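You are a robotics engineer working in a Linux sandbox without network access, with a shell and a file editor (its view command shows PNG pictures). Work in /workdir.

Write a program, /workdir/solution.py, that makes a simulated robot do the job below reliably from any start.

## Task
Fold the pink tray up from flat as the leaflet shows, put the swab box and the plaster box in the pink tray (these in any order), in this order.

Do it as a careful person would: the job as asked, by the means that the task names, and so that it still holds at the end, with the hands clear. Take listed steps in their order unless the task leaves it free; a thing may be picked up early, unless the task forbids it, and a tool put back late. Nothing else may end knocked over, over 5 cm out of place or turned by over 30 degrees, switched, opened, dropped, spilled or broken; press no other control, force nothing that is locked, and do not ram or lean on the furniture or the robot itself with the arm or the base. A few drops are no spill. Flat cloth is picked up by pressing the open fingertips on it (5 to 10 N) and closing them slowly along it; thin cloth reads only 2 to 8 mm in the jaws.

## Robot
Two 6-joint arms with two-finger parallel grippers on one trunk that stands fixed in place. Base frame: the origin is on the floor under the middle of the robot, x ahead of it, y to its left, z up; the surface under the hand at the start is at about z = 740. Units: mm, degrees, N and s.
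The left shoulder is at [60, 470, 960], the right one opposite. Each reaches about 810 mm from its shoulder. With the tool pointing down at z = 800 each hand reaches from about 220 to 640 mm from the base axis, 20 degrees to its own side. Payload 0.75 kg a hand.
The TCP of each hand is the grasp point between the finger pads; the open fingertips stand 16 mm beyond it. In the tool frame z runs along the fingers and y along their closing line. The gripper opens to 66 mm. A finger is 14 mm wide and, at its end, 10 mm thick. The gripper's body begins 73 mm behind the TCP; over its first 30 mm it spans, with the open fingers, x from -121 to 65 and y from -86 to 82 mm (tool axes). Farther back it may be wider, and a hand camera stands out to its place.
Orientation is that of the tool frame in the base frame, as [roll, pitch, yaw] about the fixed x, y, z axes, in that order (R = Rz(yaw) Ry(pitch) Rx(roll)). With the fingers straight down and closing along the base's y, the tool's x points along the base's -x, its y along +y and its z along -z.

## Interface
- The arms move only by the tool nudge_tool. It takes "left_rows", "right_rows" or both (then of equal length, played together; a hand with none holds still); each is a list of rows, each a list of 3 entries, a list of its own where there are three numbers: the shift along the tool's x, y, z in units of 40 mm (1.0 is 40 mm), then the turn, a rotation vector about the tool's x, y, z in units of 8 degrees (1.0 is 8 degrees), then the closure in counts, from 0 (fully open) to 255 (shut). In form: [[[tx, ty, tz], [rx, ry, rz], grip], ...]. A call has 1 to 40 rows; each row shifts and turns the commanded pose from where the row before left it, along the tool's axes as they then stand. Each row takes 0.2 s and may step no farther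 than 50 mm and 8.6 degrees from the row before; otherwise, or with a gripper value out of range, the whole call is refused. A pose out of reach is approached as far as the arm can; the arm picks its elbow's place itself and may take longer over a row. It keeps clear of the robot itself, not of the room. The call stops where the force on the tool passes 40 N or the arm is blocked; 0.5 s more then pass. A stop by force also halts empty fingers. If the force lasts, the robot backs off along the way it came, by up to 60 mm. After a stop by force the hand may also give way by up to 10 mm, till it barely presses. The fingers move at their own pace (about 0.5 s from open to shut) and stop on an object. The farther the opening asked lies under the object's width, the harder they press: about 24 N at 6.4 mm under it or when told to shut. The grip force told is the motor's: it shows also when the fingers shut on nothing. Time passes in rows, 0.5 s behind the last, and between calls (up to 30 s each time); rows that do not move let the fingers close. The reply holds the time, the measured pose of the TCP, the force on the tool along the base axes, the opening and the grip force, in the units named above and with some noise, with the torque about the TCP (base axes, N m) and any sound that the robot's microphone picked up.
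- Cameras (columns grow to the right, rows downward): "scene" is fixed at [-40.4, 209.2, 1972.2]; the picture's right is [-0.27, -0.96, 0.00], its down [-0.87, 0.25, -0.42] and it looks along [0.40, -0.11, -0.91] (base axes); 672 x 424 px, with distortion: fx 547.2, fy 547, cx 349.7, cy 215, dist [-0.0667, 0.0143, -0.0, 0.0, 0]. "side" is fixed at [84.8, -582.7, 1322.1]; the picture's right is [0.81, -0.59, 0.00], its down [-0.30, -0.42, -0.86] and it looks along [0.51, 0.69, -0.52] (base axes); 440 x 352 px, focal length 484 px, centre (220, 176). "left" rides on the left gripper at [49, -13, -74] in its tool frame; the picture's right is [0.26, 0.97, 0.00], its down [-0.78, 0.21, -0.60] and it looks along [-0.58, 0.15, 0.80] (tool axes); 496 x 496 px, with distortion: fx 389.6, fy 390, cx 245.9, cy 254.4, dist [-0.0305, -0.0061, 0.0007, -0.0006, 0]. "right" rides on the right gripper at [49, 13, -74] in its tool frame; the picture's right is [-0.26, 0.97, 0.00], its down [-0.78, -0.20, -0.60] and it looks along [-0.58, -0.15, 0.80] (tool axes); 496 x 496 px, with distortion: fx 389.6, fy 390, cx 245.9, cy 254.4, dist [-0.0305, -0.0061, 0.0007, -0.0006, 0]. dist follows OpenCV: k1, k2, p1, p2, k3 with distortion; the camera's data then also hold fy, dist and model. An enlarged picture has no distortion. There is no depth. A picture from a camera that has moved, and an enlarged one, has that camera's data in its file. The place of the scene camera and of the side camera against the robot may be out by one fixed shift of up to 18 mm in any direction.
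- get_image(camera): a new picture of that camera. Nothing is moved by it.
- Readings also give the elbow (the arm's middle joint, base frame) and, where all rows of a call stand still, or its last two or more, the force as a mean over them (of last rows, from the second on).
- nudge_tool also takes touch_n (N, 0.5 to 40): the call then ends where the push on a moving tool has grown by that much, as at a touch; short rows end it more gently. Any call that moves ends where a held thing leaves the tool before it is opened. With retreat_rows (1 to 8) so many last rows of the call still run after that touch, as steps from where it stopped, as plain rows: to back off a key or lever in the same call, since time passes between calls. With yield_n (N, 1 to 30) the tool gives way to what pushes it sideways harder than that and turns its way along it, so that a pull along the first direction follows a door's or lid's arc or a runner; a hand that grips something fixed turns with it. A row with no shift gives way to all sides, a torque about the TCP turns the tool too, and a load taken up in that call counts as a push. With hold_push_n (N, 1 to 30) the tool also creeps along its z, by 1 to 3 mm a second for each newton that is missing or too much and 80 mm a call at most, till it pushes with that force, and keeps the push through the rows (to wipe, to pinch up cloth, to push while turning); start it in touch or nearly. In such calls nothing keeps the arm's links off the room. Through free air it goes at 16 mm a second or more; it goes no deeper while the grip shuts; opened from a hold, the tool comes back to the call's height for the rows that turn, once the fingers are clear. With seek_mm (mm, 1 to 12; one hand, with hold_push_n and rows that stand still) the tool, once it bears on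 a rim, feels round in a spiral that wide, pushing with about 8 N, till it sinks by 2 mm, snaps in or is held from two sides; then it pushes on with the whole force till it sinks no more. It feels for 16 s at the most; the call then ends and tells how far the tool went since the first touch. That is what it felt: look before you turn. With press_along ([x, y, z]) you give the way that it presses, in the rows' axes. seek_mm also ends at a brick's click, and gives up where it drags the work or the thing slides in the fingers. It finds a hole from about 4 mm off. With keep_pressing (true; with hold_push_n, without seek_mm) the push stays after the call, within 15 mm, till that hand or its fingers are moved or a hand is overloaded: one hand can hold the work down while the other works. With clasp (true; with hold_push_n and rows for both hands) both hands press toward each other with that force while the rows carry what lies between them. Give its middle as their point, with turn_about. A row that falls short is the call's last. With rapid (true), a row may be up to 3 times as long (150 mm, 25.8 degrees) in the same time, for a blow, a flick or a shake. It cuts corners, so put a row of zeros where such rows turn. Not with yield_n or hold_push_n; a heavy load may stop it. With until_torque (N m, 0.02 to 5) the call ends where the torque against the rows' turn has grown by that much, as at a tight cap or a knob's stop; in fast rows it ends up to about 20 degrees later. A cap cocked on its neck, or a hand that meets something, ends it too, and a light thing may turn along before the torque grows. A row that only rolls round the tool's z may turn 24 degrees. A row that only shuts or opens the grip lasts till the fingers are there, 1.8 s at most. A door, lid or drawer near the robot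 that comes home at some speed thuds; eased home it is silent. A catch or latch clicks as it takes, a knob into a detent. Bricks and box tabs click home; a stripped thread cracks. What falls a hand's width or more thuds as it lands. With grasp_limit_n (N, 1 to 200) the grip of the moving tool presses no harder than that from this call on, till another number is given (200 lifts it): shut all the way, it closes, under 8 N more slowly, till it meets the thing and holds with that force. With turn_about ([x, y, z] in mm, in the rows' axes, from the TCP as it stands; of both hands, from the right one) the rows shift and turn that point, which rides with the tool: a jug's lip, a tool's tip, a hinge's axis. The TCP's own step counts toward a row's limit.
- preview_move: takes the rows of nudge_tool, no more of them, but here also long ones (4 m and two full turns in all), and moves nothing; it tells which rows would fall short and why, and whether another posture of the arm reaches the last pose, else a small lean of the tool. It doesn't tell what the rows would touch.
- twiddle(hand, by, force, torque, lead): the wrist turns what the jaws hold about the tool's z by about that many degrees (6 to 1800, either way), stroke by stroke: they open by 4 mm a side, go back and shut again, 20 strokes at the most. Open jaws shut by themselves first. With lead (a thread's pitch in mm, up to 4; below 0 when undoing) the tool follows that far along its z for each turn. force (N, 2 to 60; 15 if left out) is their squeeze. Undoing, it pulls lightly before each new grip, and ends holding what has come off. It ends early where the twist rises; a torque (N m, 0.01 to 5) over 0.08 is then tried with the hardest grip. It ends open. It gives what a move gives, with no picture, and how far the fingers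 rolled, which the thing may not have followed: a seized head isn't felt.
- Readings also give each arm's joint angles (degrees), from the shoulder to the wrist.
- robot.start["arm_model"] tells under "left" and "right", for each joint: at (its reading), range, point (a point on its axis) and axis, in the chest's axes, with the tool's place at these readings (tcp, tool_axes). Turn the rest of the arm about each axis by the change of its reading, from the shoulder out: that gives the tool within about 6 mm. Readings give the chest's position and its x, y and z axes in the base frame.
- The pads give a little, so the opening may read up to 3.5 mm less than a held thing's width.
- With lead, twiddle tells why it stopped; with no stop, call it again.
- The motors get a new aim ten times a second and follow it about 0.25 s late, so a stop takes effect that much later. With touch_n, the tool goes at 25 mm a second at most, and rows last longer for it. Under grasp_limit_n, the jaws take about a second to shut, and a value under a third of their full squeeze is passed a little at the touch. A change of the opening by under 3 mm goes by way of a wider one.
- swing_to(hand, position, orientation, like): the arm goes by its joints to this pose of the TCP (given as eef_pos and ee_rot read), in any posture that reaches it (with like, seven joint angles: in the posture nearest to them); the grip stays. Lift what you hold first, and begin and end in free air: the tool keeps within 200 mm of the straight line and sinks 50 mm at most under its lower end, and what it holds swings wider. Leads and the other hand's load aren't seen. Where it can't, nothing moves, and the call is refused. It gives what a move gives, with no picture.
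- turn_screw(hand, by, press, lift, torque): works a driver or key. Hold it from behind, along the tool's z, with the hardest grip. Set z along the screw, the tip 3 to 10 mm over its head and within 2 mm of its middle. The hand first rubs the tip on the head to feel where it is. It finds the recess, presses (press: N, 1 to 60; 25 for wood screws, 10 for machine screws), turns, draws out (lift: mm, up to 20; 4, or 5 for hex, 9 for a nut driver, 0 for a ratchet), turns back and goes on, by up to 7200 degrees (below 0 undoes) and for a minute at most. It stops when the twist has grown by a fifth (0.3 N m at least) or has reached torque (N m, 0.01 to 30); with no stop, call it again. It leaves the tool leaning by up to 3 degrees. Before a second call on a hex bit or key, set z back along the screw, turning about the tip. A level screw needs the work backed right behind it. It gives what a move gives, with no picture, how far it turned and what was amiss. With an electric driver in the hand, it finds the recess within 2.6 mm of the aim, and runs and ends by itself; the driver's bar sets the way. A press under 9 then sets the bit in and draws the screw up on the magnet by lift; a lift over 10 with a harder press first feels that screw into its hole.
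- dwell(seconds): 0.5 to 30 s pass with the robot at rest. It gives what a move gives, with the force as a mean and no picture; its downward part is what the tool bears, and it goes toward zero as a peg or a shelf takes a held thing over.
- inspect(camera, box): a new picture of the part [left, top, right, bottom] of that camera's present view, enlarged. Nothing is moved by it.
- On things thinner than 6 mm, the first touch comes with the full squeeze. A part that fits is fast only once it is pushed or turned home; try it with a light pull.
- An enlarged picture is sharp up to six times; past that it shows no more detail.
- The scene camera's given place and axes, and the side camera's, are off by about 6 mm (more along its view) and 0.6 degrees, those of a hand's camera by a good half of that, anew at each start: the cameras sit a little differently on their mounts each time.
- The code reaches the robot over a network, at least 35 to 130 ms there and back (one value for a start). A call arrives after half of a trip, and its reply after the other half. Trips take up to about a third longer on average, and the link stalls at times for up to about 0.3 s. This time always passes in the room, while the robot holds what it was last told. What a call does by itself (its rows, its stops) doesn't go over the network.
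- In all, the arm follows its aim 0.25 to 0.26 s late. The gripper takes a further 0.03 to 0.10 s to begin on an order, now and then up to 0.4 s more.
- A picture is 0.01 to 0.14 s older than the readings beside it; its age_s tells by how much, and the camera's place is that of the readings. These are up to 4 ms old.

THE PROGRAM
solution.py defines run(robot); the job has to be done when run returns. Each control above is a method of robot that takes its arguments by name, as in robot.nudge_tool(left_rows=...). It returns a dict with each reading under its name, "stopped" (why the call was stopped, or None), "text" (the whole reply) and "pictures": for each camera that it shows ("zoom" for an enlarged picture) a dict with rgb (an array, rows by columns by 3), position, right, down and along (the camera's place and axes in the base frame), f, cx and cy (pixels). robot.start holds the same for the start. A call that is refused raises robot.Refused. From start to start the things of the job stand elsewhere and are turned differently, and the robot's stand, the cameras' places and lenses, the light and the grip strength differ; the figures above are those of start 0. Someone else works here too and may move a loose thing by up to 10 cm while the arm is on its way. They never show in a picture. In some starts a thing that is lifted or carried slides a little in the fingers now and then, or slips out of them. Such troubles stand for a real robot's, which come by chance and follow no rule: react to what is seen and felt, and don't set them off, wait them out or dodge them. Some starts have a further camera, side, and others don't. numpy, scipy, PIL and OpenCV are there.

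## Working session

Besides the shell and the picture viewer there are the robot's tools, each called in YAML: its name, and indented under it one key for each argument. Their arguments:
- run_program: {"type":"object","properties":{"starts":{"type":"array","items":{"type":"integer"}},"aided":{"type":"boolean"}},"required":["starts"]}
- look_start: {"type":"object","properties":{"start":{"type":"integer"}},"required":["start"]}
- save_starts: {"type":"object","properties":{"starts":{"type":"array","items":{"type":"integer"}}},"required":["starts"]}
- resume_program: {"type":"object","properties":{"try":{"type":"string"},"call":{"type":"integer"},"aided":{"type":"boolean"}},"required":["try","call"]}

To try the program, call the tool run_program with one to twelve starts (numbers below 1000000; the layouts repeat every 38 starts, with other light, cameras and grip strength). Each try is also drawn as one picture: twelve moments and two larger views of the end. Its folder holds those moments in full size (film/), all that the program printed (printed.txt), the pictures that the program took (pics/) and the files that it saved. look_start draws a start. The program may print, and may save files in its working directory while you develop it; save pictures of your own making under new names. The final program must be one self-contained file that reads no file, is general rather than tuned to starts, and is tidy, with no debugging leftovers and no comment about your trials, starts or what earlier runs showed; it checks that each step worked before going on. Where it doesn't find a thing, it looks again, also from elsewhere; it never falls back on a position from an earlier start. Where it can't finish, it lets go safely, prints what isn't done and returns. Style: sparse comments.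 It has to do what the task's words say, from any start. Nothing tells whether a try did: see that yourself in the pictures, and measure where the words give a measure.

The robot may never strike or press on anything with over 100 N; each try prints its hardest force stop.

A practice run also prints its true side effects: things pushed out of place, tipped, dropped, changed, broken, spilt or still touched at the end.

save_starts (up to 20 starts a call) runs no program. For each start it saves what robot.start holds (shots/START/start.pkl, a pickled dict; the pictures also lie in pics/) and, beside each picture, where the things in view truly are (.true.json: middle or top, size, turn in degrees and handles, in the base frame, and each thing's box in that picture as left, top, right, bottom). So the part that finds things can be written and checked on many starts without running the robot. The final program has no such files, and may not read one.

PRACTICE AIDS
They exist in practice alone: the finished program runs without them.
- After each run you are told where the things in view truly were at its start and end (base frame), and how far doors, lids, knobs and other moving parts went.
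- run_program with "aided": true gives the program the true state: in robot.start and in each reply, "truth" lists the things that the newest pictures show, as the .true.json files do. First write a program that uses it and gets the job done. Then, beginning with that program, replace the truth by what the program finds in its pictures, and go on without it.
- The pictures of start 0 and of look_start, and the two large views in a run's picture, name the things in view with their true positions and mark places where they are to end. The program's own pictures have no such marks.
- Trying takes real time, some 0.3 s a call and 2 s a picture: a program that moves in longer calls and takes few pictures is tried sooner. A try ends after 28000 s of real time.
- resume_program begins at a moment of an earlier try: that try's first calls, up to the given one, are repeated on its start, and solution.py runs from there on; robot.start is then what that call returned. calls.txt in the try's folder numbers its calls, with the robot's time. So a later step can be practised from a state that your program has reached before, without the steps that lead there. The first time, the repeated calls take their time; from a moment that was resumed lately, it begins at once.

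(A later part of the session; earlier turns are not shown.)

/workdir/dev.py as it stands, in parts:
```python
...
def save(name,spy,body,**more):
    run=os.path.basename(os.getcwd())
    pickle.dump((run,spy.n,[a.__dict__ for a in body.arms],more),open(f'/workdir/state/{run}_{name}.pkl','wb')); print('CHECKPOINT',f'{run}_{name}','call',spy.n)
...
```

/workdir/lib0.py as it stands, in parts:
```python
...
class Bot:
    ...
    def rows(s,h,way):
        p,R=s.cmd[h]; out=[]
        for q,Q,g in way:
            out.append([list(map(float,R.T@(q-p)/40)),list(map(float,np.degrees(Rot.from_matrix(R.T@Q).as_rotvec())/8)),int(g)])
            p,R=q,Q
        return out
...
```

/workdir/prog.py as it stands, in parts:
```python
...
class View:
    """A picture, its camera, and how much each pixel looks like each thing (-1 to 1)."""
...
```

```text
truly, parts that move: pink tray left outer wall turns from 90 (shut) to 0 (open) degrees: 0 at the start, -0.7 to 11.1 on the way, -0.7 at the end; pink tray left wall top turns from 90 (shut) to 0 (open) degrees: 0 at the start, 0 to 1.8 on the way, 1.3 at the end; pink tray left front ear turns from 90 (shut) to 0 (open) degrees: 0 at the start, -73.9 to 167.2 on the way, 62.5 at the end; pink tray front wall turns from 90 (shut) to 0 (open) degrees: 0 at the start, 0 to 162.8 on the way, 87.1 at the end; pink tray left inner wall turns from 90 (shut) to 0 (open) degrees: 0 at the start, 0 to 1.5 on the way, 1.3 at the end; pink tray left back ear turns from 90 (shut) to 0 (open) degrees: 0 at the start, -72.7 to 168.7 on the way, 88.4 at the end; pink tray right inner wall turns from 90 (shut) to 0 (open) degrees: 0 at the start, -1.2 to 117.9 on the way, 65.4 at the end; pink tray back wall turns from 90 (shut) to 0 (open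) degrees: -0 at the start, -0 to 162.2 on the way, 87.8 at the end

start 352: the program ran to its end; ended at 967 s after 326 calls; force stops 0; side effects: none; picture: runs/067_start352/film.png
truly, at the start (base frame, mm): pink tray middle [391.0, 129.0, 741.0], turned -95.0 degrees; swab box middle [550.0, 213.0, 758.0], turned 10.0 degrees; pink tray inside top [395.0, 128.0, 742.0], turned -95.0 degrees; plaster box middle [544.0, 72.0, 758.0], turned 67.0 degrees; pink tray right inner wall middle [375.0, -36.0, 741.0], turned to 0.0 degrees (shut 90.0, open 0.0); pink tray right wall top middle [378.0, -11.0, 741.0], turned to 0.0 degrees (shut 90.0, open 0.0); pink tray right outer wall middle [380.0, 15.0, 741.0], turned to 0.0 degrees (shut 90.0, open 0.0); pink tray right front ear middle [297.0, 22.0, 741.0], turned to 0.0 degrees (shut 90.0, open 0.0); pink tray right back ear middle [463.0, 6.0, 741.0], turned to 0.0 degrees (shut 90.0, open 0.0); black travel pack middle [427.0, -270.0, 776.0], turned 94.0 degrees; pink tray left front ear middle [319.0, 251.0, 741.0], turned to 0.0 degrees (shut 90.0, open 0.0); pink tray front wall middle [307.0, 137.0, 741.0], turned to 0.0 degrees (shut 90.0, open 0.0); pink tray left wall top middle [404.0, 268.0, 741.0], turned to 0.0 degrees (shut 90.0, open 0.0); pink tray left outer wall middle [402.0, 242.0, 741.0], turned to 0.0 degrees (shut 90.0, open 0.0); pink tray left inner wall middle [407.0, 293.0, 741.0], turned to 0.0 degrees (shut 90.0, open 0.0); pink tray back wall middle [475.0, 121.0, 741.0], turned to -0.0 degrees (shut 90.0, open 0.0)
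truly, at the end (base frame, mm): pink tray middle [406.0, 94.0, 741.0], turned -91.0 degrees; swab box middle [408.0, 132.0, 760.0], turned 89.0 degrees; pink tray inside top [410.0, 93.0, 742.0], turned -91.0 degrees; plaster box middle [406.0, 60.0, 760.0], turned 88.0 degrees; black lane ticket middle [287.0, -428.0, 766.0], turned -90.0 degrees; yellow lane ticket middle [287.0, -353.0, 766.0], turned -90.0 degrees; figure two tile middle [287.0, 502.0, 776.0], turned -90.0 degrees; yellow travel pack middle [422.0, -385.0, 776.0], turned -85.0 degrees; sale burst middle [480.0, 475.0, 812.0], turned -90.0 degrees; figure seven tile middle [287.0, 569.0, 776.0], turned -90.0 degrees; black travel pack middle [427.0, -270.0, 776.0], turned 94.0 degrees; blue travel pack middle [527.0, -385.0, 776.0], turned -94.0 degrees; figure zero tile middle [287.0, 637.0, 776.0], turned -90.0 degrees; pink tray left wall top middle [408.0, 182.0, 788.0], turned to 87.8 degrees (shut 90.0, open 0.0); pink tray left front ear middle [373.0, 183.0, 764.0], turned to 89.5 degrees (shut 90.0, open 0.0); pink tray left outer wall middle [408.0, 185.0, 765.0], turned to 89.4 degrees (shut 90.0, open 0.0)
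truly, parts that move: pink tray right inner wall turns from 90 (shut) to 0 (open) degrees: 0 at the start, 0 to 107.3 on the way, 90.8 at the end; pink tray right wall top turns from 90 (shut) to 0 (open) degrees: 0 at the start, 0 to 104.1 on the way, 89.5 at the end; pink tray right outer wall turns from 90 (shut) to 0 (open) degrees: 0 at the start, 0 to 90.5 on the way, 89.4 at the end; pink tray right front ear turns from 90 (shut) to 0 (open) degrees: 0 at the start, -75.3 to 157.8 on the way, 89.5 at the end; pink tray right back ear turns from 90 (shut) to 0 (open) degrees: 0 at the start, -73.3 to 169 on the way, 89.5 at the end; pink tray left front ear turns from 90 (shut) to 0 (open) degrees: 0 at the start, -75.3 to 172 on the way, 89.5 at the end; pink tray front wall turns from 90 (shut) to 0 (open) degrees: 0 at the start, 0 to 163.4 on the way, 88.1 at the end; pink tray left wall top turns from 90 (shut) to 0 (open) degrees: 0 at the start, 0 to 103.1 on the way, 87.8 at the end

start 354: the program ran to its end; ended at 912 s after 323 calls; force stops 0; side effects: none; picture: runs/067_start354/film.png
truly, at the start (base frame, mm): pink tray middle [389.0, 95.0, 741.0], turned -88.0 degrees; swab box middle [557.0, -110.0, 758.0], turned 163.0 degrees; pink tray inside top [393.0, 96.0, 742.0], turned -88.0 degrees; plaster box middle [548.0, 32.0, 758.0], turned -142.0 degrees; pink tray front wall middle [305.0, 92.0, 741.0], turned to 0.0 degrees (shut 90.0, open 0.0); pink tray left front ear middle [302.0, 207.0, 741.0], turned to 0.0 degrees (shut 90.0, open 0.0); pink tray left outer wall middle [385.0, 210.0, 741.0], turned to 0.0 degrees (shut 90.0, open 0.0); pink tray left wall top middle [384.0, 236.0, 741.0], turned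 to 0.0 degrees (shut 90.0, open 0.0); pink tray left inner wall middle [383.0, 261.0, 741.0], turned to 0.0 degrees (shut 90.0, open 0.0); pink tray left back ear middle [468.0, 213.0, 741.0], turned to 0.0 degrees (shut 90.0, open 0.0); pink tray right inner wall middle [395.0, -70.0, 741.0], turned to 0.0 degrees (shut 90.0, open 0.0); pink tray back wall middle [474.0, 99.0, 741.0], turned to -0.0 degrees (shut 90.0, open 0.0); pink tray right front ear middle [311.0, -23.0, 741.0], turned to 0.0 degrees (shut 90.0, open 0.0); pink tray right wall top middle [394.0, -45.0, 741.0], turned to 0.0 degrees (shut 90.0, open 0.0); pink tray right outer wall middle [393.0, -19.0, 741.0], turned to 0.0 degrees (shut 90.0, open 0.0); black travel pack middle [427.0, -320.0, 776.0], turned 94.0 degrees
truly, at the end (base frame, mm): pink tray middle [407.0, 70.0, 741.0], turned -93.0 degrees; swab box middle [409.0, 27.0, 760.0], turned 87.0 degrees; pink tray inside top [411.0, 70.0, 742.0], turned -93.0 degrees; plaster box middle [404.0, 101.0, 760.0], turned -92.0 degrees; yellow lane ticket middle [287.0, -402.0, 766.0], turned -90.0 degrees; figure two tile middle [287.0, 452.0, 776.0], turned -90.0 degrees; black lane ticket middle [287.0, -478.0, 766.0], turned -90.0 degrees; yellow travel pack middle [422.0, -435.0, 776.0], turned -85.0 degrees; sale burst middle [480.0, 425.0, 812.0], turned -90.0 degrees; black travel pack middle [427.0, -320.0, 776.0], turned 94.0 degrees; figure zero tile middle [287.0, 587.0, 776.0], turned -90.0 degrees; blue travel pack middle [527.0, -435.0, 776.0], turned -94.0 degrees; pink tray left front ear middle [376.0, 160.0, 764.0], turned to 89.5 degrees (shut 90.0, open 0.0); pink tray left wall top middle [411.0, 159.0, 788.0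], turned to 87.3 degrees (shut 90.0, open 0.0); white travel pack middle [532.0, -320.0, 776.0], turned -87.0 degrees; pink tray left outer wall middle [411.0, 161.0, 765.0], turned to 89.4 degrees (shut 90.0, open 0.0)
truly, parts that move: pink tray front wall turns from 90 (shut) to 0 (open) degrees: 0 at the start, 0 to 163.5 on the way, 88 at the end; pink tray left front ear turns from 90 (shut) to 0 (open) degrees: 0 at the start, -75.5 to 167.2 on the way, 89.5 at the end; pink tray left outer wall turns from 90 (shut) to 0 (open) degrees: 0 at the start, 0 to 90.5 on the way, 89.4 at the end; pink tray left wall top turns from 90 (shut) to 0 (open) degrees: 0 at the start, 0 to 103.3 on the way, 87.3 at the end; pink tray left inner wall turns from 90 (shut) to 0 (open) degrees: 0 at the start, -1.2 to 108.1 on the way, 92.4 at the end; pink tray left back ear turns from 90 (shut) to 0 (open) degrees: 0 at the start, -72.7 to 170.5 on the way, 89.5 at the end; pink tray right inner wall turns from 90 (shut) to 0 (open) degrees: 0 at the start, -0.2 to 109 on the way, 91.6 at the end; pink tray back wall turns from 90 (shut) to 0 (open) degrees: -0 at the start, -0 to 162.3 on the way, 87.8 at the end

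start 355: the program ran to its end; ended at 1012 s after 369 calls; force stops 0; side effects: none; picture: runs/067_start355/film.png
truly, at the start (base frame, mm): pink tray middle [369.0, 39.0, 741.0], turned -67.0 degrees; swab box middle [544.0, 183.0, 758.0], turned -110.0 degrees; pink tray inside top [373.0, 40.0, 742.0], turned -67.0 degrees; plaster box middle [522.0, -125.0, 759.0], turned -160.0 degrees; pink tray right front ear middle [338.0, -99.0, 741.0], turned to -0.0 degrees (shut 90.0, open 0.0); pink tray right outer wall middle [414.0, -67.0, 741.0], turned to -0.0 degrees (shut 90.0, open 0.0); pink tray right wall top middle [424.0, -90.0, 741.0], turned to -0.0 degrees (shut 90.0, open 0.0); pink tray right inner wall middle [434.0, -114.0, 741.0], turned to -0.0 degrees (shut 90.0, open 0.0); pink tray front wall middle [292.0, 6.0, 741.0], turned to -0.0 degrees (shut 90.0, open 0.0); pink tray right back ear middle [491.0, -35.0, 741.0], turned to 0.0 degrees (shut 90.0, open 0.0); pink tray left inner wall middle [305.0, 192.0, 741.0], turned to 0.0 degrees (shut 90.0, open 0.0); pink tray left back ear middle [401.0, 177.0, 741.0], turned to 0.0 degrees (shut 90.0, open 0.0); sale burst middle [480.0, 425.0, 812.0], turned -90.0 degrees; pink tray left wall top middle [315.0, 168.0, 741.0], turned to 0.0 degrees (shut 90.0, open 0.0); pink tray left outer wall middle [325.0, 144.0, 741.0], turned to 0.0 degrees (shut 90.0, open 0.0); pink tray back wall middle [447.0, 72.0, 741.0], turned to 0.0 degrees (shut 90.0, open 0.0)
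truly, at the end (base frame, mm): pink tray middle [404.0, 62.0, 741.0], turned -91.0 degrees; swab box middle [406.0, 100.0, 760.0], turned -91.0 degrees; pink tray inside top [408.0, 62.0, 742.0], turned -91.0 degrees; plaster box middle [402.0, 25.0, 760.0], turned -90.0 degrees; yellow lane ticket middle [287.0, -402.0, 766.0], turned -90.0 degrees; black lane ticket middle [287.0, -478.0, 766.0], turned -90.0 degrees; yellow travel pack middle [422.0, -435.0, 776.0], turned -85.0 degrees; sale burst middle [480.0, 425.0, 812.0], turned -90.0 degrees; black travel pack middle [427.0, -320.0, 776.0], turned 94.0 degrees; blue travel pack middle [527.0, -435.0, 776.0], turned -94.0 degrees; pink tray left front ear middle [370.0, 151.0, 764.0], turned to 89.5 degrees (shut 90.0, open 0.0); pink tray left wall top middle [405.0, 151.0, 788.0], turned to 88.7 degrees (shut 90.0, open 0.0); white travel pack middle [532.0, -320.0, 776.0], turned -87.0 degrees; figure rail middle [392.0, 620.0, 759.0], turned -88.0 degrees; pink tray left outer wall middle [405.0, 153.0, 765.0], turned to 89.4 degrees (shut 90.0, open 0.0); pink tray left inner wall middle [405.0, 148.0, 765.0], turned to 90.9 degrees (shut 90.0, open 0.0)
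truly, parts that move: pink tray right front ear turns from 90 (shut) to 0 (open) degrees: -0 at the start, -74.7 to 161.1 on the way, 89.5 at the end; pink tray right outer wall turns from 90 (shut) to 0 (open) degrees: -0 at the start, -0.1 to 90.5 on the way, 89.4 at the end; pink tray right wall top turns from 90 (shut) to 0 (open) degrees: -0 at the start, -0.2 to 103.7 on the way, 87.9 at the end; pink tray right inner wall turns from 90 (shut) to 0 (open) degrees: -0 at the start, -0.4 to 106.8 on the way, 92.5 at the end; pink tray front wall turns from 90 (shut) to 0 (open) degrees: -0 at the start, -0 to 163.2 on the way, 87.7 at the end; pink tray right back ear turns from 90 (shut) to 0 (open) degrees: 0 at the start, -72.7 to 169.3 on the way, 89.5 at the end; pink tray left inner wall turns from 90 (shut) to 0 (open) degrees: 0 at the start, -1.6 to 108.4 on the way, 90.9 at the end; pink tray left back ear turns from 90 (shut) to 0 (open) degrees: 0 at the start, -72.7 to 171.7 on the way, 89.5 at the end

start 356: the program ran to its end; ended at 933 s after 357 calls; force stops 1, the hardest at 40 N; side effects: none; picture: runs/067_start356/film.png
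truly, at the start (base frame, mm): pink tray middle [383.0, 65.0, 741.0], turned -102.0 degrees; swab box middle [555.0, -41.0, 758.0], turned -81.0 degrees; pink tray inside top [387.0, 64.0, 742.0], turned -102.0 degrees; plaster box middle [546.0, -174.0, 758.0], turned 124.0 degrees; sale burst middle [479.0, 325.0, 812.0], turned -90.0 degrees; pink tray left outer wall middle [408.0, 177.0, 741.0], turned to 0.0 degrees (shut 90.0, open 0.0); pink tray left wall top middle [413.0, 202.0, 741.0], turned to 0.0 degrees (shut 90.0, open 0.0); pink tray left front ear middle [327.0, 195.0, 741.0], turned to 0.0 degrees (shut 90.0, open 0.0); pink tray left inner wall middle [419.0, 227.0, 741.0], turned to 0.0 degrees (shut 90.0, open 0.0); pink tray left back ear middle [489.0, 160.0, 741.0], turned to 0.0 degrees (shut 90.0, open 0.0); figure two tile middle [286.0, 353.0, 776.0], turned -90.0 degrees; pink tray front wall middle [300.0, 83.0, 741.0], turned to 0.0 degrees (shut 90.0, open 0.0); pink tray right inner wall middle [348.0, -97.0, 741.0], turned to 0.0 degrees (shut 90.0, open 0.0); pink tray back wall middle [466.0, 47.0, 741.0], turned to -0.0 degrees (shut 90.0, open 0.0); pink tray right wall top middle [353.0, -72.0, 741.0], turned to 0.0 degrees (shut 90.0, open 0.0); pink tray right outer wall middle [359.0, -46.0, 741.0], turned to 0.0 degrees (shut 90.0, open 0.0)
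truly, at the end (base frame, mm): pink tray middle [413.0, -4.0, 741.0], turned -90.0 degrees; swab box middle [411.0, 28.0, 760.0], turned -90.0 degrees; pink tray inside top [417.0, -4.0, 742.0], turned -90.0 degrees; plaster box middle [415.0, -45.0, 760.0], turned 89.0 degrees; figure seven tile middle [286.0, 420.0, 776.0], turned -90.0 degrees; figure two tile middle [286.0, 353.0, 776.0], turned -90.0 degrees; figure zero tile middle [286.0, 487.0, 776.0], turned -90.0 degrees; yellow lane ticket middle [287.0, -502.0, 766.0], turned -90.0 degrees; black travel pack middle [427.0, -420.0, 776.0], turned 94.0 degrees; sale burst middle [479.0, 325.0, 812.0], turned -90.0 degrees; figure rail middle [392.0, 520.0, 759.0], turned -88.0 degrees; black lane ticket middle [287.0, -577.0, 766.0], turned -90.0 degrees; yellow travel pack middle [422.0, -535.0, 776.0], turned -85.0 degrees; white travel pack middle [532.0, -420.0, 776.0], turned -87.0 degrees; sign foot middle [507.0, 520.0, 754.0], turned -90.0 degrees; blue travel pack middle [527.0, -535.0, 776.0], turned -94.0 degrees
truly, parts that move: pink tray left outer wall turns from 90 (shut) to 0 (open) degrees: 0 at the start, 0 to 90.5 on the way, 89.4 at the end; pink tray left wall top turns from 90 (shut) to 0 (open) degrees: 0 at the start, -0.1 to 104.1 on the way, 88.6 at the end; pink tray left front ear turns from 90 (shut) to 0 (open) degrees: 0 at the start, -73.7 to 164.2 on the way, 89.5 at the end; pink tray left inner wall turns from 90 (shut) to 0 (open) degrees: 0 at the start, -1.4 to 107.1 on the way, 91.9 at the end; pink tray left back ear turns from 90 (shut) to 0 (open) degrees: 0 at the start, -73.1 to 168.6 on the way, 89.5 at the end; pink tray front wall turns from 90 (shut) to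 0 (open) degrees: 0 at the start, 0 to 162.7 on the way, 89.8 at the end; pink tray right inner wall turns from 90 (shut) to 0 (open) degrees: 0 at the start, -1.4 to 105.4 on the way, 92 at the end; pink tray back wall turns from 90 (shut) to 0 (open) degrees: -0 at the start, -0 to 162.5 on the way, 88 at the end

start 357: the program ran to its end; ended at 1108 s after 404 calls; force stops 3, the hardest at 40 N; side effects: none; picture: runs/067_start357/film.png
truly, at the start (base frame, mm): pink tray middle [367.0, -139.0, 741.0], turned -104.0 degrees; swab box middle [483.0, 199.0, 758.0], turned -98.0 degrees; pink tray inside top [371.0, -140.0, 742.0], turned -104.0 degrees; plaster box middle [552.0, -85.0, 758.0], turned -21.0 degrees; pink tray right outer wall middle [340.0, -250.0, 741.0], turned to 0.0 degrees (shut 90.0, open 0.0); pink tray right wall top middle [334.0, -275.0, 741.0], turned to 0.0 degrees (shut 90.0, open 0.0); pink tray right back ear middle [421.0, -270.0, 741.0], turned to 0.0 degrees (shut 90.0, open 0.0); pink tray right inner wall middle [328.0, -300.0, 741.0], turned to 0.0 degrees (shut 90.0, open 0.0); pink tray back wall middle [449.0, -159.0, 741.0], turned to -0.0 degrees (shut 90.0, open 0.0); pink tray right front ear middle [259.0, -231.0, 741.0], turned to 0.0 degrees (shut 90.0, open 0.0); pink tray front wall middle [285.0, -119.0, 741.0], turned to 0.0 degrees (shut 90.0, open 0.0); pink tray left front ear middle [313.0, -7.0, 741.0], turned to 0.0 degrees (shut 90.0, open 0.0); black travel pack middle [427.0, -420.0, 776.0], turned 94.0 degrees; pink tray left outer wall middle [394.0, -27.0, 741.0], turned to 0.0 degrees (shut 90.0, open 0.0); pink tray left inner wall middle [406.0, 22.0, 741.0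], turned to 0.0 degrees (shut 90.0, open 0.0); pink tray left back ear middle [474.0, -46.0, 741.0], turned to 0.0 degrees (shut 90.0, open 0.0)
truly, at the end (base frame, mm): pink tray middle [396.0, -24.0, 741.0], turned -92.0 degrees; swab box middle [397.0, 14.0, 760.0], turned -92.0 degrees; pink tray inside top [400.0, -24.0, 742.0], turned -92.0 degrees; plaster box middle [399.0, -63.0, 760.0], turned -92.0 degrees; figure seven tile middle [287.0, 419.0, 776.0], turned -90.0 degrees; figure two tile middle [287.0, 352.0, 776.0], turned -90.0 degrees; yellow lane ticket middle [287.0, -502.0, 766.0], turned -90.0 degrees; black travel pack middle [427.0, -420.0, 776.0], turned 94.0 degrees; black lane ticket middle [287.0, -577.0, 766.0], turned -90.0 degrees; sale burst middle [480.0, 325.0, 812.0], turned -90.0 degrees; figure rail middle [392.0, 520.0, 759.0], turned -88.0 degrees; yellow travel pack middle [422.0, -535.0, 776.0], turned -85.0 degrees; white travel pack middle [532.0, -420.0, 776.0], turned -87.0 degrees; sign foot middle [507.0, 520.0, 754.0], turned -90.0 degrees; blue travel pack middle [527.0, -535.0, 776.0], turned -94.0 degrees; pink tray right wall top middle [392.0, -113.0, 788.0], turned to 87.9 degrees (shut 90.0, open 0.0)
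truly, parts that move: pink tray right outer wall turns from 90 (shut) to 0 (open) degrees: 0 at the start, 0 to 90.5 on the way, 89.4 at the end; pink tray right wall top turns from 90 (shut) to 0 (open) degrees: 0 at the start, -0.1 to 103.9 on the way, 87.9 at the end; pink tray right back ear turns from 90 (shut) to 0 (open) degrees: 0 at the start, -73.5 to 169.6 on the way, 89.5 at the end; pink tray right inner wall turns from 90 (shut) to 0 (open) degrees: 0 at the start, -1.6 to 107.2 on the way, 91.7 at the end; pink tray back wall turns from 90 (shut) to 0 (open) degrees: -0 at the start, -0 to 162.5 on the way, 88.1 at the end; pink tray right front ear turns from 90 (shut) to 0 (open) degrees: 0 at the start, -74.2 to 168.7 on the way, 89.5 at the end; pink tray front wall turns from 90 (shut) to 0 (open) degrees: 0 at the start, 0 to 163 on the way, 87.5 at the end; pink tray left front ear turns from 90 (shut) to 0 (open) degrees: 0 at the start, -74.2 to 166.4 on the way, 89.5 at the end

start 358: the program ran to its end; ended at 872 s after 297 calls; force stops 0; side effects: none; picture: runs/067_start358/film.png
truly, at the start (base frame, mm): pink tray middle [396.0, -9.0, 741.0], turned -80.0 degrees; swab box middle [585.0, 146.0, 758.0], turned 137.0 degrees; pink tray inside top [400.0, -8.0, 742.0], turned -80.0 degrees; plaster box middle [600.0, -189.0, 758.0], turned -21.0 degrees; black lane ticket middle [337.0, -628.0, 766.0], turned -90.0 degrees; yellow lane ticket middle [337.0, -552.0, 766.0], turned -90.0 degrees; yellow travel pack middle [472.0, -585.0, 776.0], turned -85.0 degrees; figure zero tile middle [337.0, 437.0, 776.0], turned -90.0 degrees; figure rail middle [442.0, 470.0, 759.0], turned -88.0 degrees;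 blue travel pack middle [577.0, -585.0, 776.0], turned -94.0 degrees; black travel pack middle [477.0, -470.0, 776.0], turned 94.0 degrees; figure seven tile middle [337.0, 369.0, 776.0], turned -90.0 degrees; sign foot middle [557.0, 470.0, 754.0], turned -90.0 degrees
truly, at the end (base frame, mm): pink tray middle [419.0, -44.0, 741.0], turned -87.0 degrees; swab box middle [416.0, -6.0, 760.0], turned 93.0 degrees; pink tray inside top [423.0, -43.0, 742.0], turned -87.0 degrees; plaster box middle [422.0, -80.0, 760.0], turned -84.0 degrees; figure zero tile middle [337.0, 437.0, 776.0], turned -90.0 degrees; figure seven tile middle [337.0, 369.0, 776.0], turned -90.0 degrees; figure two tile middle [337.0, 302.0, 776.0], turned -90.0 degrees; yellow lane ticket middle [337.0, -552.0, 766.0], turned -90.0 degrees; figure rail middle [442.0, 470.0, 759.0], turned -88.0 degrees; black travel pack middle [477.0, -470.0, 776.0], turned 94.0 degrees; pink tray right front ear middle [389.0, -134.0, 764.0], turned to 89.5 degrees (shut 90.0, open 0.0); black lane ticket middle [337.0, -628.0, 766.0], turned -90.0 degrees; pink tray right wall top middle [424.0, -132.0, 788.0], turned to 87.7 degrees (shut 90.0, open 0.0); sale burst middle [530.0, 275.0, 812.0], turned -90.0 degrees; pink tray right outer wall middle [424.0, -135.0, 765.0], turned to 89.4 degrees (shut 90.0, open 0.0); pink tray right inner wall middle [424.0, -130.0, 765.0], turned to 92.0 degrees (shut 90.0, open 0.0)
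truly, parts that move: pink tray left inner wall turns from 90 (shut) to 0 (open) degrees: 0 at the start, -0.1 to 107.1 on the way, 91.6 at the end; pink tray right inner wall turns from 90 (shut) to 0 (open) degrees: 0 at the start, -0.2 to 107.1 on the way, 92 at the end; pink tray right front ear turns from 90 (shut) to 0 (open) degrees: 0 at the start, -75.9 to 170.8 on the way, 89.5 at the end; pink tray left wall top turns from 90 (shut) to 0 (open) degrees: 0 at the start, 0 to 103.9 on the way, 88.8 at the end; pink tray left outer wall turns from 90 (shut) to 0 (open) degrees: 0 at the start, 0 to 90.5 on the way, 89.4 at the end; pink tray left front ear turns from 90 (shut) to 0 (open) degrees: 0 at the start, -75.9 to 163.3 on the way, 89.5 at the end; pink tray left back ear turns from 90 (shut) to 0 (open) degrees: 0 at the start, -72.4 to 156.7 on the way, 89.5 at the end; pink tray front wall turns from 90 (shut) to 0 (open) degrees: 0 at the start, 0 to 163.6 on the way, 88.7 at the end

start 359: the program ran to its end; ended at 1482 s after 553 calls; force stops 2, the hardest at 40 N; side effects: none; picture: runs/067_start359/film.png
truly, at the start (base frame, mm): pink tray middle [338.0, 67.0, 741.0], turned -93.0 degrees; swab box middle [541.0, 120.0, 758.0], turned -21.0 degrees; pink tray inside top [342.0, 67.0, 742.0], turned -93.0 degrees; plaster box middle [519.0, -92.0, 758.0], turned -67.0 degrees; pink tray right inner wall middle [329.0, -99.0, 741.0], turned to 0.0 degrees (shut 90.0, open 0.0); pink tray right wall top middle [330.0, -73.0, 741.0], turned to 0.0 degrees (shut 90.0, open 0.0); pink tray right outer wall middle [331.0, -48.0, 741.0], turned to 0.0 degrees (shut 90.0, open 0.0); pink tray right back ear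 middle [414.0, -53.0, 741.0], turned to 0.0 degrees (shut 90.0, open 0.0); pink tray right front ear middle [248.0, -44.0, 741.0], turned to 0.0 degrees (shut 90.0, open 0.0); pink tray left outer wall middle [344.0, 181.0, 741.0], turned to 0.0 degrees (shut 90.0, open 0.0); black travel pack middle [427.0, -270.0, 776.0], turned 94.0 degrees; pink tray left wall top middle [345.0, 207.0, 741.0], turned to 0.0 degrees (shut 90.0, open 0.0); pink tray left front ear middle [261.0, 186.0, 741.0], turned to 0.0 degrees (shut 90.0, open 0.0); pink tray left inner wall middle [347.0, 232.0, 741.0], turned to 0.0 degrees (shut 90.0, open 0.0); pink tray front wall middle [253.0, 71.0, 741.0], turned to 0.0 degrees (shut 90.0, open 0.0); pink tray left back ear middle [427.0, 177.0, 741.0], turned to 0.0 degrees (shut 90.0, open 0.0)
truly, at the end (base frame, mm): pink tray middle [385.0, 41.0, 741.0], turned -90.0 degrees; swab box middle [387.0, 77.0, 760.0], turned -91.0 degrees; pink tray inside top [389.0, 41.0, 742.0], turned -90.0 degrees; plaster box middle [384.0, 3.0, 760.0], turned -89.0 degrees; yellow lane ticket middle [287.0, -353.0, 766.0], turned -90.0 degrees; black lane ticket middle [287.0, -428.0, 766.0], turned -90.0 degrees; figure two tile middle [287.0, 502.0, 776.0], turned -90.0 degrees; figure seven tile middle [287.0, 569.0, 776.0], turned -90.0 degrees; yellow travel pack middle [422.0, -385.0, 776.0], turned -85.0 degrees; sale burst middle [480.0, 475.0, 812.0], turned -90.0 degrees; black travel pack middle [427.0, -270.0, 776.0], turned 94.0 degrees; figure zero tile middle [287.0, 637.0, 776.0], turned -90.0 degrees; blue travel pack middle [527.0, -385.0, 776.0], turned -94.0 degrees; white travel pack middle [532.0, -270.0, 776.0], turned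 -87.0 degrees; figure rail middle [392.0, 670.0, 759.0], turned -88.0 degrees; pink tray left wall top middle [385.0, 130.0, 788.0], turned to 87.5 degrees (shut 90.0, open 0.0)
truly, parts that move: pink tray right inner wall turns from 90 (shut) to 0 (open) degrees: 0 at the start, 0 to 108.4 on the way, 91.6 at the end; pink tray right wall top turns from 90 (shut) to 0 (open) degrees: 0 at the start, 0 to 104 on the way, 88.8 at the end; pink tray right outer wall turns from 90 (shut) to 0 (open) degrees: 0 at the start, 0 to 90.5 on the way, 89.4 at the end; pink tray right back ear turns from 90 (shut) to 0 (open) degrees: 0 at the start, -72.8 to 170.3 on the way, 89.5 at the end; pink tray right front ear turns from 90 (shut) to 0 (open) degrees: 0 at the start, -73.1 to 165.6 on the way, 89.5 at the end; pink tray left outer wall turns from 90 (shut) to 0 (open) degrees: 0 at the start, 0 to 90.5 on the way, 89.4 at the end; pink tray left wall top turns from 90 (shut) to 0 (open) degrees: 0 at the start, -0.2 to 103.7 on the way, 87.5 at the end; pink tray left front ear turns from 90 (shut) to 0 (open) degrees: 0 at the start, -73.1 to 167.7 on the way, 89.5 at the end

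start 360: the program ran to its end; ended at 1022 s after 367 calls; force stops 0; side effects: none; picture: runs/067_start360/film.png
truly, at the start (base frame, mm): pink tray middle [387.0, 134.0, 741.0], turned -71.0 degrees; swab box middle [544.0, 174.0, 758.0], turned -35.0 degrees; pink tray inside top [390.0, 135.0, 742.0], turned -71.0 degrees; plaster box middle [548.0, -107.0, 758.0], turned 131.0 degrees; sale burst middle [480.0, 425.0, 812.0], turned -90.0 degrees; pink tray left back ear middle [428.0, 270.0, 741.0], turned to 0.0 degrees (shut 90.0, open 0.0); pink tray left wall top middle [341.0, 266.0, 741.0], turned to 0.0 degrees (shut 90.0, open 0.0); pink tray left inner wall middle [333.0, 290.0, 741.0], turned to 0.0 degrees (shut 90.0, open 0.0); pink tray left outer wall middle [349.0, 242.0, 741.0], turned to 0.0 degrees (shut 90.0, open 0.0); pink tray back wall middle [467.0, 161.0, 741.0], turned to -0.0 degrees (shut 90.0, open 0.0); figure two tile middle [287.0, 452.0, 776.0], turned -90.0 degrees; pink tray left front ear middle [271.0, 215.0, 741.0], turned to 0.0 degrees (shut 90.0, open 0.0); pink tray right front ear middle [346.0, -2.0, 741.0], turned to 0.0 degrees (shut 90.0, open 0.0); pink tray right inner wall middle [441.0, -23.0, 741.0], turned to 0.0 degrees (shut 90.0, open 0.0); pink tray right wall top middle [432.0, 1.0, 741.0], turned to 0.0 degrees (shut 90.0, open 0.0); pink tray right outer wall middle [424.0, 26.0, 741.0], turned to 0.0 degrees (shut 90.0, open 0.0)
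truly, at the end (base frame, mm): pink tray middle [402.0, 41.0, 741.0], turned -91.0 degrees; swab box middle [406.0, 80.0, 760.0], turned 89.0 degrees; pink tray inside top [406.0, 41.0, 742.0], turned -91.0 degrees; plaster box middle [403.0, 8.0, 760.0], turned 89.0 degrees; figure two tile middle [287.0, 452.0, 776.0], turned -90.0 degrees; yellow lane ticket middle [287.0, -402.0, 766.0], turned -90.0 degrees; figure seven tile middle [287.0, 519.0, 776.0], turned -90.0 degrees; black lane ticket middle [287.0, -478.0, 766.0], turned -90.0 degrees; figure zero tile middle [287.0, 587.0, 776.0], turned -90.0 degrees; yellow travel pack middle [422.0, -435.0, 776.0], turned -85.0 degrees; black travel pack middle [427.0, -320.0, 776.0], turned 94.0 degrees; sale burst middle [480.0, 425.0, 812.0], turned -90.0 degrees; figure rail middle [392.0, 620.0, 759.0], turned -88.0 degrees; blue travel pack middle [527.0, -435.0, 776.0], turned -94.0 degrees; white travel pack middle [532.0, -320.0, 776.0], turned -87.0 degrees; pink tray left front ear middle [368.0, 130.0, 764.0], turned to 89.5 degrees (shut 90.0, open 0.0)
truly, parts that move: pink tray left back ear turns from 90 (shut) to 0 (open) degrees: 0 at the start, -72.3 to 172 on the way, 89.5 at the end; pink tray left wall top turns from 90 (shut) to 0 (open) degrees: 0 at the start, -0.7 to 103.6 on the way, 88.6 at the end; pink tray left inner wall turns from 90 (shut) to 0 (open) degrees: 0 at the start, -1.4 to 108.5 on the way, 91.1 at the end; pink tray left outer wall turns from 90 (shut) to 0 (open) degrees: 0 at the start, 0 to 90.5 on the way, 89.4 at the end; pink tray back wall turns from 90 (shut) to 0 (open) degrees: -0 at the start, -0 to 162.2 on the way, 87.6 at the end; pink tray left front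 ear turns from 90 (shut) to 0 (open) degrees: 0 at the start, -75.6 to 167.5 on the way, 89.5 at the end; pink tray right front ear turns from 90 (shut) to 0 (open) degrees: 0 at the start, -75.6 to 165.6 on the way, 89.5 at the end; pink tray right inner wall turns from 90 (shut) to 0 (open) degrees: 0 at the start, -0.2 to 108.1 on the way, 92.3 at the end

start 361: the program ran to its end; ended at 979 s after 383 calls; force stops 0; side effects: none; picture: runs/067_start361/film.png
truly, at the start (base frame, mm): pink tray middle [335.0, 64.0, 741.0], turned -92.0 degrees; swab box middle [539.0, 120.0, 758.0], turned -162.0 degrees; pink tray inside top [339.0, 64.0, 742.0], turned -92.0 degrees; plaster box middle [538.0, -89.0, 758.0], turned -69.0 degrees; pink tray left back ear middle [421.0, 176.0, 741.0], turned to 0.0 degrees (shut 90.0, open 0.0); pink tray left wall top middle [339.0, 204.0, 741.0], turned to 0.0 degrees (shut 90.0, open 0.0); pink tray left outer wall middle [338.0, 178.0, 741.0], turned to 0.0 degrees (shut 90.0, open 0.0); pink tray left inner wall middle [340.0, 229.0, 741.0], turned to 0.0 degrees (shut 90.0, open 0.0); pink tray back wall middle [419.0, 61.0, 741.0], turned to -0.0 degrees (shut 90.0, open 0.0); sale burst middle [480.0, 425.0, 812.0], turned -90.0 degrees; pink tray left front ear middle [255.0, 181.0, 741.0], turned to 0.0 degrees (shut 90.0, open 0.0); black lane ticket middle [287.0, -478.0, 766.0], turned -90.0 degrees; pink tray front wall middle [250.0, 66.0, 741.0], turned to 0.0 degrees (shut 90.0, open 0.0); yellow travel pack middle [422.0, -435.0, 776.0], turned -85.0 degrees; pink tray right back ear middle [415.0, -54.0, 741.0], turned to 0.0 degrees (shut 90.0, open 0.0); pink tray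 right outer wall middle [332.0, -51.0, 741.0], turned to 0.0 degrees (shut 90.0, open 0.0)
truly, at the end (base frame, mm): pink tray middle [407.0, 60.0, 741.0], turned -94.0 degrees; swab box middle [409.0, 97.0, 760.0], turned -95.0 degrees; pink tray inside top [411.0, 60.0, 742.0], turned -94.0 degrees; plaster box middle [407.0, 25.0, 760.0], turned -93.0 degrees; yellow lane ticket middle [287.0, -402.0, 766.0], turned -90.0 degrees; figure two tile middle [287.0, 452.0, 776.0], turned -90.0 degrees; black lane ticket middle [287.0, -478.0, 766.0], turned -90.0 degrees; figure seven tile middle [287.0, 519.0, 776.0], turned -90.0 degrees; yellow travel pack middle [422.0, -435.0, 776.0], turned -85.0 degrees; sale burst middle [480.0, 425.0, 812.0], turned -90.0 degrees; black travel pack middle [427.0, -320.0, 776.0], turned 94.0 degrees; figure zero tile middle [287.0, 587.0, 776.0], turned -90.0 degrees; blue travel pack middle [527.0, -435.0, 776.0], turned -94.0 degrees; pink tray left front ear middle [378.0, 151.0, 764.0], turned to 89.5 degrees (shut 90.0, open 0.0); pink tray left wall top middle [413.0, 149.0, 788.0], turned to 87.5 degrees (shut 90.0, open 0.0); white travel pack middle [532.0, -320.0, 776.0], turned -87.0 degrees
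truly, parts that move: pink tray left back ear turns from 90 (shut) to 0 (open) degrees: 0 at the start, -72.6 to 170.4 on the way, 89.5 at the end; pink tray left wall top turns from 90 (shut) to 0 (open) degrees: 0 at the start, 0 to 103.9 on the way, 87.5 at the end; pink tray left outer wall turns from 90 (shut) to 0 (open) degrees: 0 at the start, 0 to 90.6 on the way, 89.4 at the end; pink tray left inner wall turns from 90 (shut) to 0 (open) degrees: 0 at the start, -1.4 to 109.5 on the way, 91.9 at the end; pink tray back wall turns from 90 (shut) to 0 (open) degrees: -0 at the start, -0 to 162.2 on the way, 87.8 at the end; pink tray left front ear turns from 90 (shut) to 0 (open) degrees: 0 at the start, -74.4 to 166.9 on the way, 89.5 at the end; pink tray front wall turns from 90 (shut) to 0 (open) degrees: 0 at the start, 0 to 163 on the way, 87.4 at the end; pink tray right back ear turns from 90 (shut) to 0 (open) degrees: 0 at the start, -72.6 to 168.8 on the way, 89.5 at the end
```

```bash
cd /workdir; python tools/brief.py 067 268 274 356 357 359 | cut -c1-1700; n=$(grep -oP '^\d+-\K\d+(?= t\d+ roll_flap.*FAILED)' runs/067_start268/log.txt); awk -v n=$n '$1>=n-6 && $1<=n+1' runs/067_start268/calls.log | cut -c1-170
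```

```text
## 268: bench [395 -20 -90] right  slide_box(swab R 0) drag() drag() drag() lift_wall(R -1 12 FW^13) lift_wall(R -1 10 FW^67) fold_wall(R -1) lift_wall(R 1 4 BW^66) fold_wall(R 1) ears straighten(R) lift_flap(R 9 ROW^28 RWT^32 RIW^14) {roll_flap: FORCED 7} <282 stopped in row 10 (right hand): the arm > <284 stopped in row 9 (right hand): the arm w> roll_flap(R FAILED LFE^87 LOW^11 ROW^90 RWT^103 RIW^122)@266 NOMATCH NOMATCH NOMATCH NOMATCH NOMATCH NOMATCH {Stopped because the tray cannot be made out.} {Not done: folding the tray, packing the swab box, packing the plaster box.} {END calls 310 t811 real 1388 cpu 79 clicks 0}
## 274: bench [388 -30 -90] right  slide_box(plaster R 0) drag() slide_box(swab L 1) lift_wall(R -1 12 FW^10) lift_wall(R -1 10 FW^69) fold_wall(R -1) slide_box(plaster R 0) <182 FORCE l> lift_wall(R 1 4) lift_wall(R 1 6) lift_wall(R 1 3 BW^64) fold_wall(R 1) ears straighten(R) lift_flap(R 9 ROW^26 RWT^36 RIW^14) {roll_flap: FORCED 7} <304 stopped in row 9 (right hand): the arm w> <306 stopped in row 9 (right hand): the arm w> <309 stopped in row 1 (right hand): the arm w> roll_flap(R FAILED LOW^11 ROW^90 RWT^103 RIW^118)@288 NOMATCH {drag: the left hand cannot reach its work} drag(FAILED)@322 {drag: the left hand cannot reach its work} drag(FAILED)@326 {drag: the left hand cannot reach its work} drag(FAILED)@330 {drag: the left hand cannot reach its work} drag(FAILED)@334 {drag: the left hand cannot reach its work} drag(FAILED)@338 {drag: the left hand cannot reach its work} drag(FAILED)@342 {drag: the left hand cannot reach its work} drag(FAILED)@346 {drag: the left hand cannot reach its work} drag(FAILED)@350 {Stopped because the blank does not stay where it can be folded.} {Not done: folding the tray, packing the swab box, packing the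 plaster box.} {END calls 354 t889 real 1640 cpu 121 clicks 0}
## 356: bench [383 -26 -90] right  slide_box(swab L 0) slide_box(plaster R 0) drag() lift_wall(R -1 12 FW^16) lift_wall(R -1 10 FW^65) fold_wall(R -1) lift_wall(R 1 4 BW^63) fold_wall(R 1) ears straighten(R) lift_flap(R 9 ROW^24 RWT^37 RIW^14) <254 FORCE l> <272 click, click> roll_flap(R RFE^112 ROW^90 RWT^93 RIW^105)@250 lift_flap(L 9 LOW^23 LWT^40 LIW^14) <307 click, click> roll_flap(L LOW^90 LWT^104 LIW^107)@291 pack(plaster R -1 0 38) pack(swab L -1 30 -36) {The tray is folded and holds both boxes.} {END calls 357 t933 real 1566 cpu 78 clicks 4}
## 357: bench [389 -20 -90] right  slide_box(swab L 0) {slide_box: the plaster box is not where it was} slide_box(plaster R 0 FAILED)@44 drag() drag() lift_wall(R -1 12 FW^17) fold_wall(R -1) <162 FORCE l> lift_wall(R 1 4) <175 FORCE l> lift_wall(R 1 6) <187 FORCE l> lift_wall(R 1 3 FAILED)@183 lift_wall(R 1 8 BW^24) fold_wall(R 1) ears straighten(R) lift_flap(R 9) lift_flap(R 7 ROW^25 RWT^37 RIW^14) <312 click, click> roll_flap(R ROW^90 RWT^104 RIW^107)@296 lift_flap(L 9 LOW^21 LWT^40 LIW^14) <347 click, click> roll_flap(L LOW^90 LWT^104 LIW^108)@331 {pack: the swab box is not where it was} pack(swab L -1 0 -38 FAILED)@359 pack(plaster R -1 0 38) pack(swab L 1 0 -37) {The tray is folded and holds both boxes.} {END calls 404 t1108 real 1748 cpu 91 clicks 4}
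## 359: bench [389 26 -90] left  slide_box(swab L 0) slide_box(plaster R 0) drag() drag() lift_wall(L -1 12 FW^59) fold_wall(L -1) <204 FORCE r> lift_wall(L 1 4) <226 FORCE r> lift_wall(L 1 6) lift_wall(L 1 3 BW^62) fold_wall(L 1) ears straighten(L) lift_flap(L 9 LWT^11) <418 click, click> roll_flap(L LOW^90 LWT^104 LIW^108)@402 lift_flap(R 9 ROW^23 RWT^36 RIW^14) <471 click, click> roll_flap(R ROW^90 RWT^104 RIW^108)@455 pack(swab L -1 0 -38) pack(plaster R -1 5 38) NOMATCH NOMATCH NOMATCH NOMATCH NOMATCH NOMATCH {Stopped because the tray cannot be made out.} {Not done: packing the plaster box.} {END calls 553 t1481 real 2374 cpu 163 clicks 4}
283 move:294 l[-30 -5 10] e[8 -6 5] F[-9 0 -18] w0 | [400 -43 -90] [89 88 87 90 93 90 4 0 0 90 66 114]
283 let_go:828 r[96 -12 24] e[-1 0 -0] F[4 -2 6] w6 | [400 -43 -90] [89 88 87 90 93 90 4 0 0 90 66 114]
285 move:294 l[-27 -7 13] e[11 -7 9] F[-7 3 -17] w0 | [393 -48 -94] [89 88 87 90 93 90 8 0 0 90 62 118]
285 let_go:828 r[99 -26 37] e[-1 0 -2] F[4 -2 9] w6 | [393 -48 -94] [89 88 87 90 93 90 8 0 0 90 62 118]
286 let_go:828 r[100 -39 48] e[0 -13 -42] F[17 -10 22] w8 | [387 -53 -98] [89 88 87 90 93 90 11 0 0 90 58 122]
287 let_go:828 l[-27 -12 82] e[-4 -2 -8] F[0 0 2] w0 | [385 -51 -89] [89 88 87 90 93 90 1 1 1 90 60 120]
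288 park:605 l[-436 -122 171] e[-1 -1 1] F[-2 -4 0] w0 r[363 -155 170] e[-1 4 -0] F[0 -2 1] w5 | [265 -490 -91] [89 88 -10 90 93 90 1 1 1 90 60 120]
289 from_hand:627 r[168 106 142] e[-1 -1 -6] F[-3 5 0] w66 | [252 -442 -85] [89 88 -10 89 93 90 1 1 1 52 51 120]
```

```bash
cd /workdir; grep -v "TEXT" runs/067_start359/log.txt | cut -c1-150 | sed 's/true\[[^]]*\]//' | awk 'NR>12' | awk '!/boxes/ || NR%6==0' | tail -75 | cut -c1-120; ls runs/067_start359/pics/*.png | tail -22 | xargs -n1 basename | tr '\n' ' '
```

```text
52-70 t144 slide_box plaster box right  [572 -135 -74 54 86 36] 0  
    see [352 47 -93] d[14.0 -19.7 0.3]   m0.95 
78-93 t185 drag [389 26 -90]  
    see [387 27 -90] d[14.3 -17.9 0.3]   m1.00 
    boxes [568 148 -19 54 86 36] m0.95 d[-0 1 1] z758 t0 [572 -141 -68 54 86 36] m0.96 d[1 -1 0] z758 t0
    see [387 27 -90] d[14.4 -18.4 0.4]   m1.00 
  cal left 10 off[0.8 0.3 -0.4 -0.9 -1.0 -2.9] sag[-0.01 0.07 0.32 0.15] bp[6.5 -18.1 1.8] mp[4.9 -1.3 -2.3]
    see [387 27 -90] d[14.4 -18.4 0.4]   m1.00 
  cal right 10 off[1.0 -0.2 0.3 -1.8 -0.1 1.4] sag[0.02 0.03 -0.00 -0.03] bp[22.1 -21.4 0.4] mp[-2.7 -1.5 5.9]
138-147 t301 drag [396 26 -90]  
    see [396 26 -90] d[14.3 -19.1 0.2]   m1.00 
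158-164 t357 lift_wall left -1 12  FW^59
    see [398 28 -92] d[12.2 -19.2 0.9]  0:+3 m0.98 
    MOVED {'tray': np.float64(0.98), 'swab box': np.float64(0.92), 'plaster box': np.float64(-0.04)}
178-185 t421 fold_wall left -1  FW^163 LFE^0 RFE^0
    see [401 29 -93] d[14.4 -18.8 0.7]   m0.99 
    MOVED {'tray': np.float64(0.99), 'swab box': np.float64(0.91), 'plaster box': np.float64(-0.03)}
199-207 t485 lift_wall left 1 4  
    see [400 23 -91] d[16.2 -20.8 0.3]   m0.98 
    MOVED {'tray': np.float64(0.98), 'swab box': np.float64(0.91), 'plaster box': np.float64(-0.03)}
221-229 t548 lift_wall left 1 6  
    see [397 21 -90] d[16.5 -20.4 -0.0]  0:-2 1:-2 m0.98 
    MOVED {'tray': np.float64(0.98), 'swab box': np.float64(0.89), 'plaster box': np.float64(-0.03)}
243-249 t607 lift_wall left 1 3  BW^62
    see [395 18 -89] d[15.1 -18.8 0.2]  1:+2 m0.99 
    MOVED {'tray': np.float64(0.99), 'swab box': np.float64(0.91), 'plaster box': np.float64(-0.03)}
263-270 t672 fold_wall left 1  BW^162 LBE^0 RBE^0
    see [395 18 -89] d[14.1 -18.8 0.8]   m0.98 
    MOVED {'tray': np.float64(0.98), 'swab box': np.float64(0.91), 'plaster box': np.float64(-0.04)}
285-293 t745 fold_ear right 1 170  RBE^170
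    see [397 18 -89] d[15.1 -18.1 0.7]   m0.99 
    MOVED {'tray': np.float64(0.99), 'swab box': np.float64(0.91), 'plaster box': np.float64(-0.03)}
305-313 t808 fold_ear right -1 170  RFE^166
    see [395 20 -89] d[13.7 -17.7 0.4]   m0.99 
    MOVED {'tray': np.float64(0.99), 'swab box': np.float64(0.91), 'plaster box': np.float64(-0.04)}
325-333 t873 fold_ear left 1 170  LBE^167
    see [397 23 -89] d[15.1 -18.0 0.8]   m0.99 
    MOVED {'tray': np.float64(0.99), 'swab box': np.float64(0.87), 'plaster box': np.float64(-0.03)}
345-353 t937 fold_ear left -1 170  LFE^168
    see [397 23 -89] d[15.1 -17.7 0.4]   m0.99 
    MOVED {'tray': np.float64(0.99), 'swab box': np.float64(0.89), 'plaster box': np.float64(-0.03)}
365-370 t992 straighten left  FW^92
    see [397 25 -89] d[14.1 -17.8 0.2]   m0.99 
    MOVED {'tray': np.float64(0.99), 'swab box': np.float64(0.91), 'plaster box': np.float64(-0.05)}
382-388 t1049 lift_flap left 9  LWT^11
    see [397 28 -89] d[14.1 -16.4 0.6]   m0.99 
    MOVED {'tray': np.float64(0.99), 'swab box': np.float64(0.91), 'plaster box': np.float64(-0.06)}
    FLAP 408 [55 58 11] true [58 55 12] d[2.3 0.0]
402-421 t1137 roll_flap left  LOW^90 LWT^104 LIW^108
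    see [397 28 -89] d[14.1 -17.4 0.5]  7:-33 8:+30 m0.99 
    MOVED {'tray': np.float64(0.99), 'swab box': np.float64(0.91), 'plaster box': np.float64(-0.05)}
    boxes [568 148 -19 54 86 36] m0.95 d[-0 0 1] z758 t0 [570 -138 -69 54 86 36] m0.94 d[0 1 -1] z758 t0
435-441 t1203 lift_flap right 9  ROW^23 RWT^36 RIW^14
    see [397 25 -89] d[14.1 -17.8 0.7]   m0.99 
    MOVED {'tray': np.float64(0.99), 'swab box': np.float64(0.92), 'plaster box': np.float64(-0.03)}
    FLAP 461 [55 63 11] true [58 60 11] d[2.2 -3.3]
455-474 t1285 roll_flap right  ROW^90 RWT^104 RIW^108
    see [400 23 -89] d[14.5 -18.2 1.0]  3:-6 5:-6 10:-34 11:+31 m0.98 
    MOVED {'tray': np.float64(0.98), 'swab box': np.float64(0.91), 'plaster box': np.float64(-0.02)}
    see [400 22 -89] d[14.5 -18.6 0.8]   m0.99 
    hover d[0.0 1.4 -0.0] m0.98
498-508 t1376 pack swab box left -1 0 -38  
    see [400 22 -90] d[14.8 -18.6 0.1]   m0.83 
    middle swab box [403 54 26] true [387 78 760 89 0] fit [402 59 90 54 86 36]
    hover d[0.0 -1.9 1.0] m0.95
523-533 t1440 pack plaster box right -1 5 38  
    see [400 22 -89] d[14.8 -18.9 0.8]  0:+2 m0.45 NOMATCH
    see [713 -7 -76] d[327.7 -47.7 14.0]  0:-17 1:+17 m0.06 NOMATCH
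    see [716 -9 -78] d[331.2 -50.2 11.8]  0:-20 1:+33 m0.16 NOMATCH
    see [718 -10 -81] d[333.1 -51.0 9.2]  0:-20 1:+47 m0.18 NOMATCH
    see [728 -11 -87] d[342.9 -52.4 3.1]  0:-23 1:+51 m0.13 NOMATCH
    see [737 -43 -122] d[351.8 -83.9 -32.3]  0:-27 1:+48 m-0.09 NOMATCH
Stopped because the tray cannot be made out.
Not done: packing the plaster box.
END calls 553 t1481 real 2374 cpu 163 clicks 4
544_right.png 547_left.png 557_zoom.png 558_scene.png 559_zoom.png 560_zoom.png 562_left.png 565_right.png 568_right.png 570_zoom.png 572_right.png 582_zoom.png 583_scene.png 584_zoom.png 586_left.png 588_zoom.png 590_right.png 592_zoom.png 594_left.png 596_zoom.png 598_right.png 600_zoom.png 
```

```bash
cd /workdir; cat > /tmp/t5.py <<'EOF'
import sys,json,glob,pickle; sys.path[:0]=['/workdir','/tmp']
import numpy as np, prog
from PIL import Image
def load(p):
    c=json.load(open(p+'.json')); c['rgb']=np.array(Image.open(p+'.png').convert('RGB')); return c
P='runs/067_start359/pics/'; w=[]; rows=[]
for f in sorted(glob.glob(P+'*.png')):
    n=f.split('/')[-1][:-4]
    if n.endswith(('scene','zoom')) and not n.startswith('000') and (int(n[:3])<200 or n[:3] in('558','582')):
        v=prog.View(load(P+n),w)
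        if n[:3] in('558','582'):
            g=lambda k:np.uint8(127+127*v.like[k])
            im=np.hstack([np.uint8(v.image.clip(0,255)),np.dstack([g('tray'),g('swab box'),g('plaster box')])]); rows.append(np.pad(im,((0,0),(0,1344-im.shape[1]),(0,0))))
print(np.median(w,0))
Image.fromarray(np.vstack(rows)).save('/tmp/m.png')
EOF
python /tmp/t5.py
```

```text
[ 0.21808255 -0.36165863]
```

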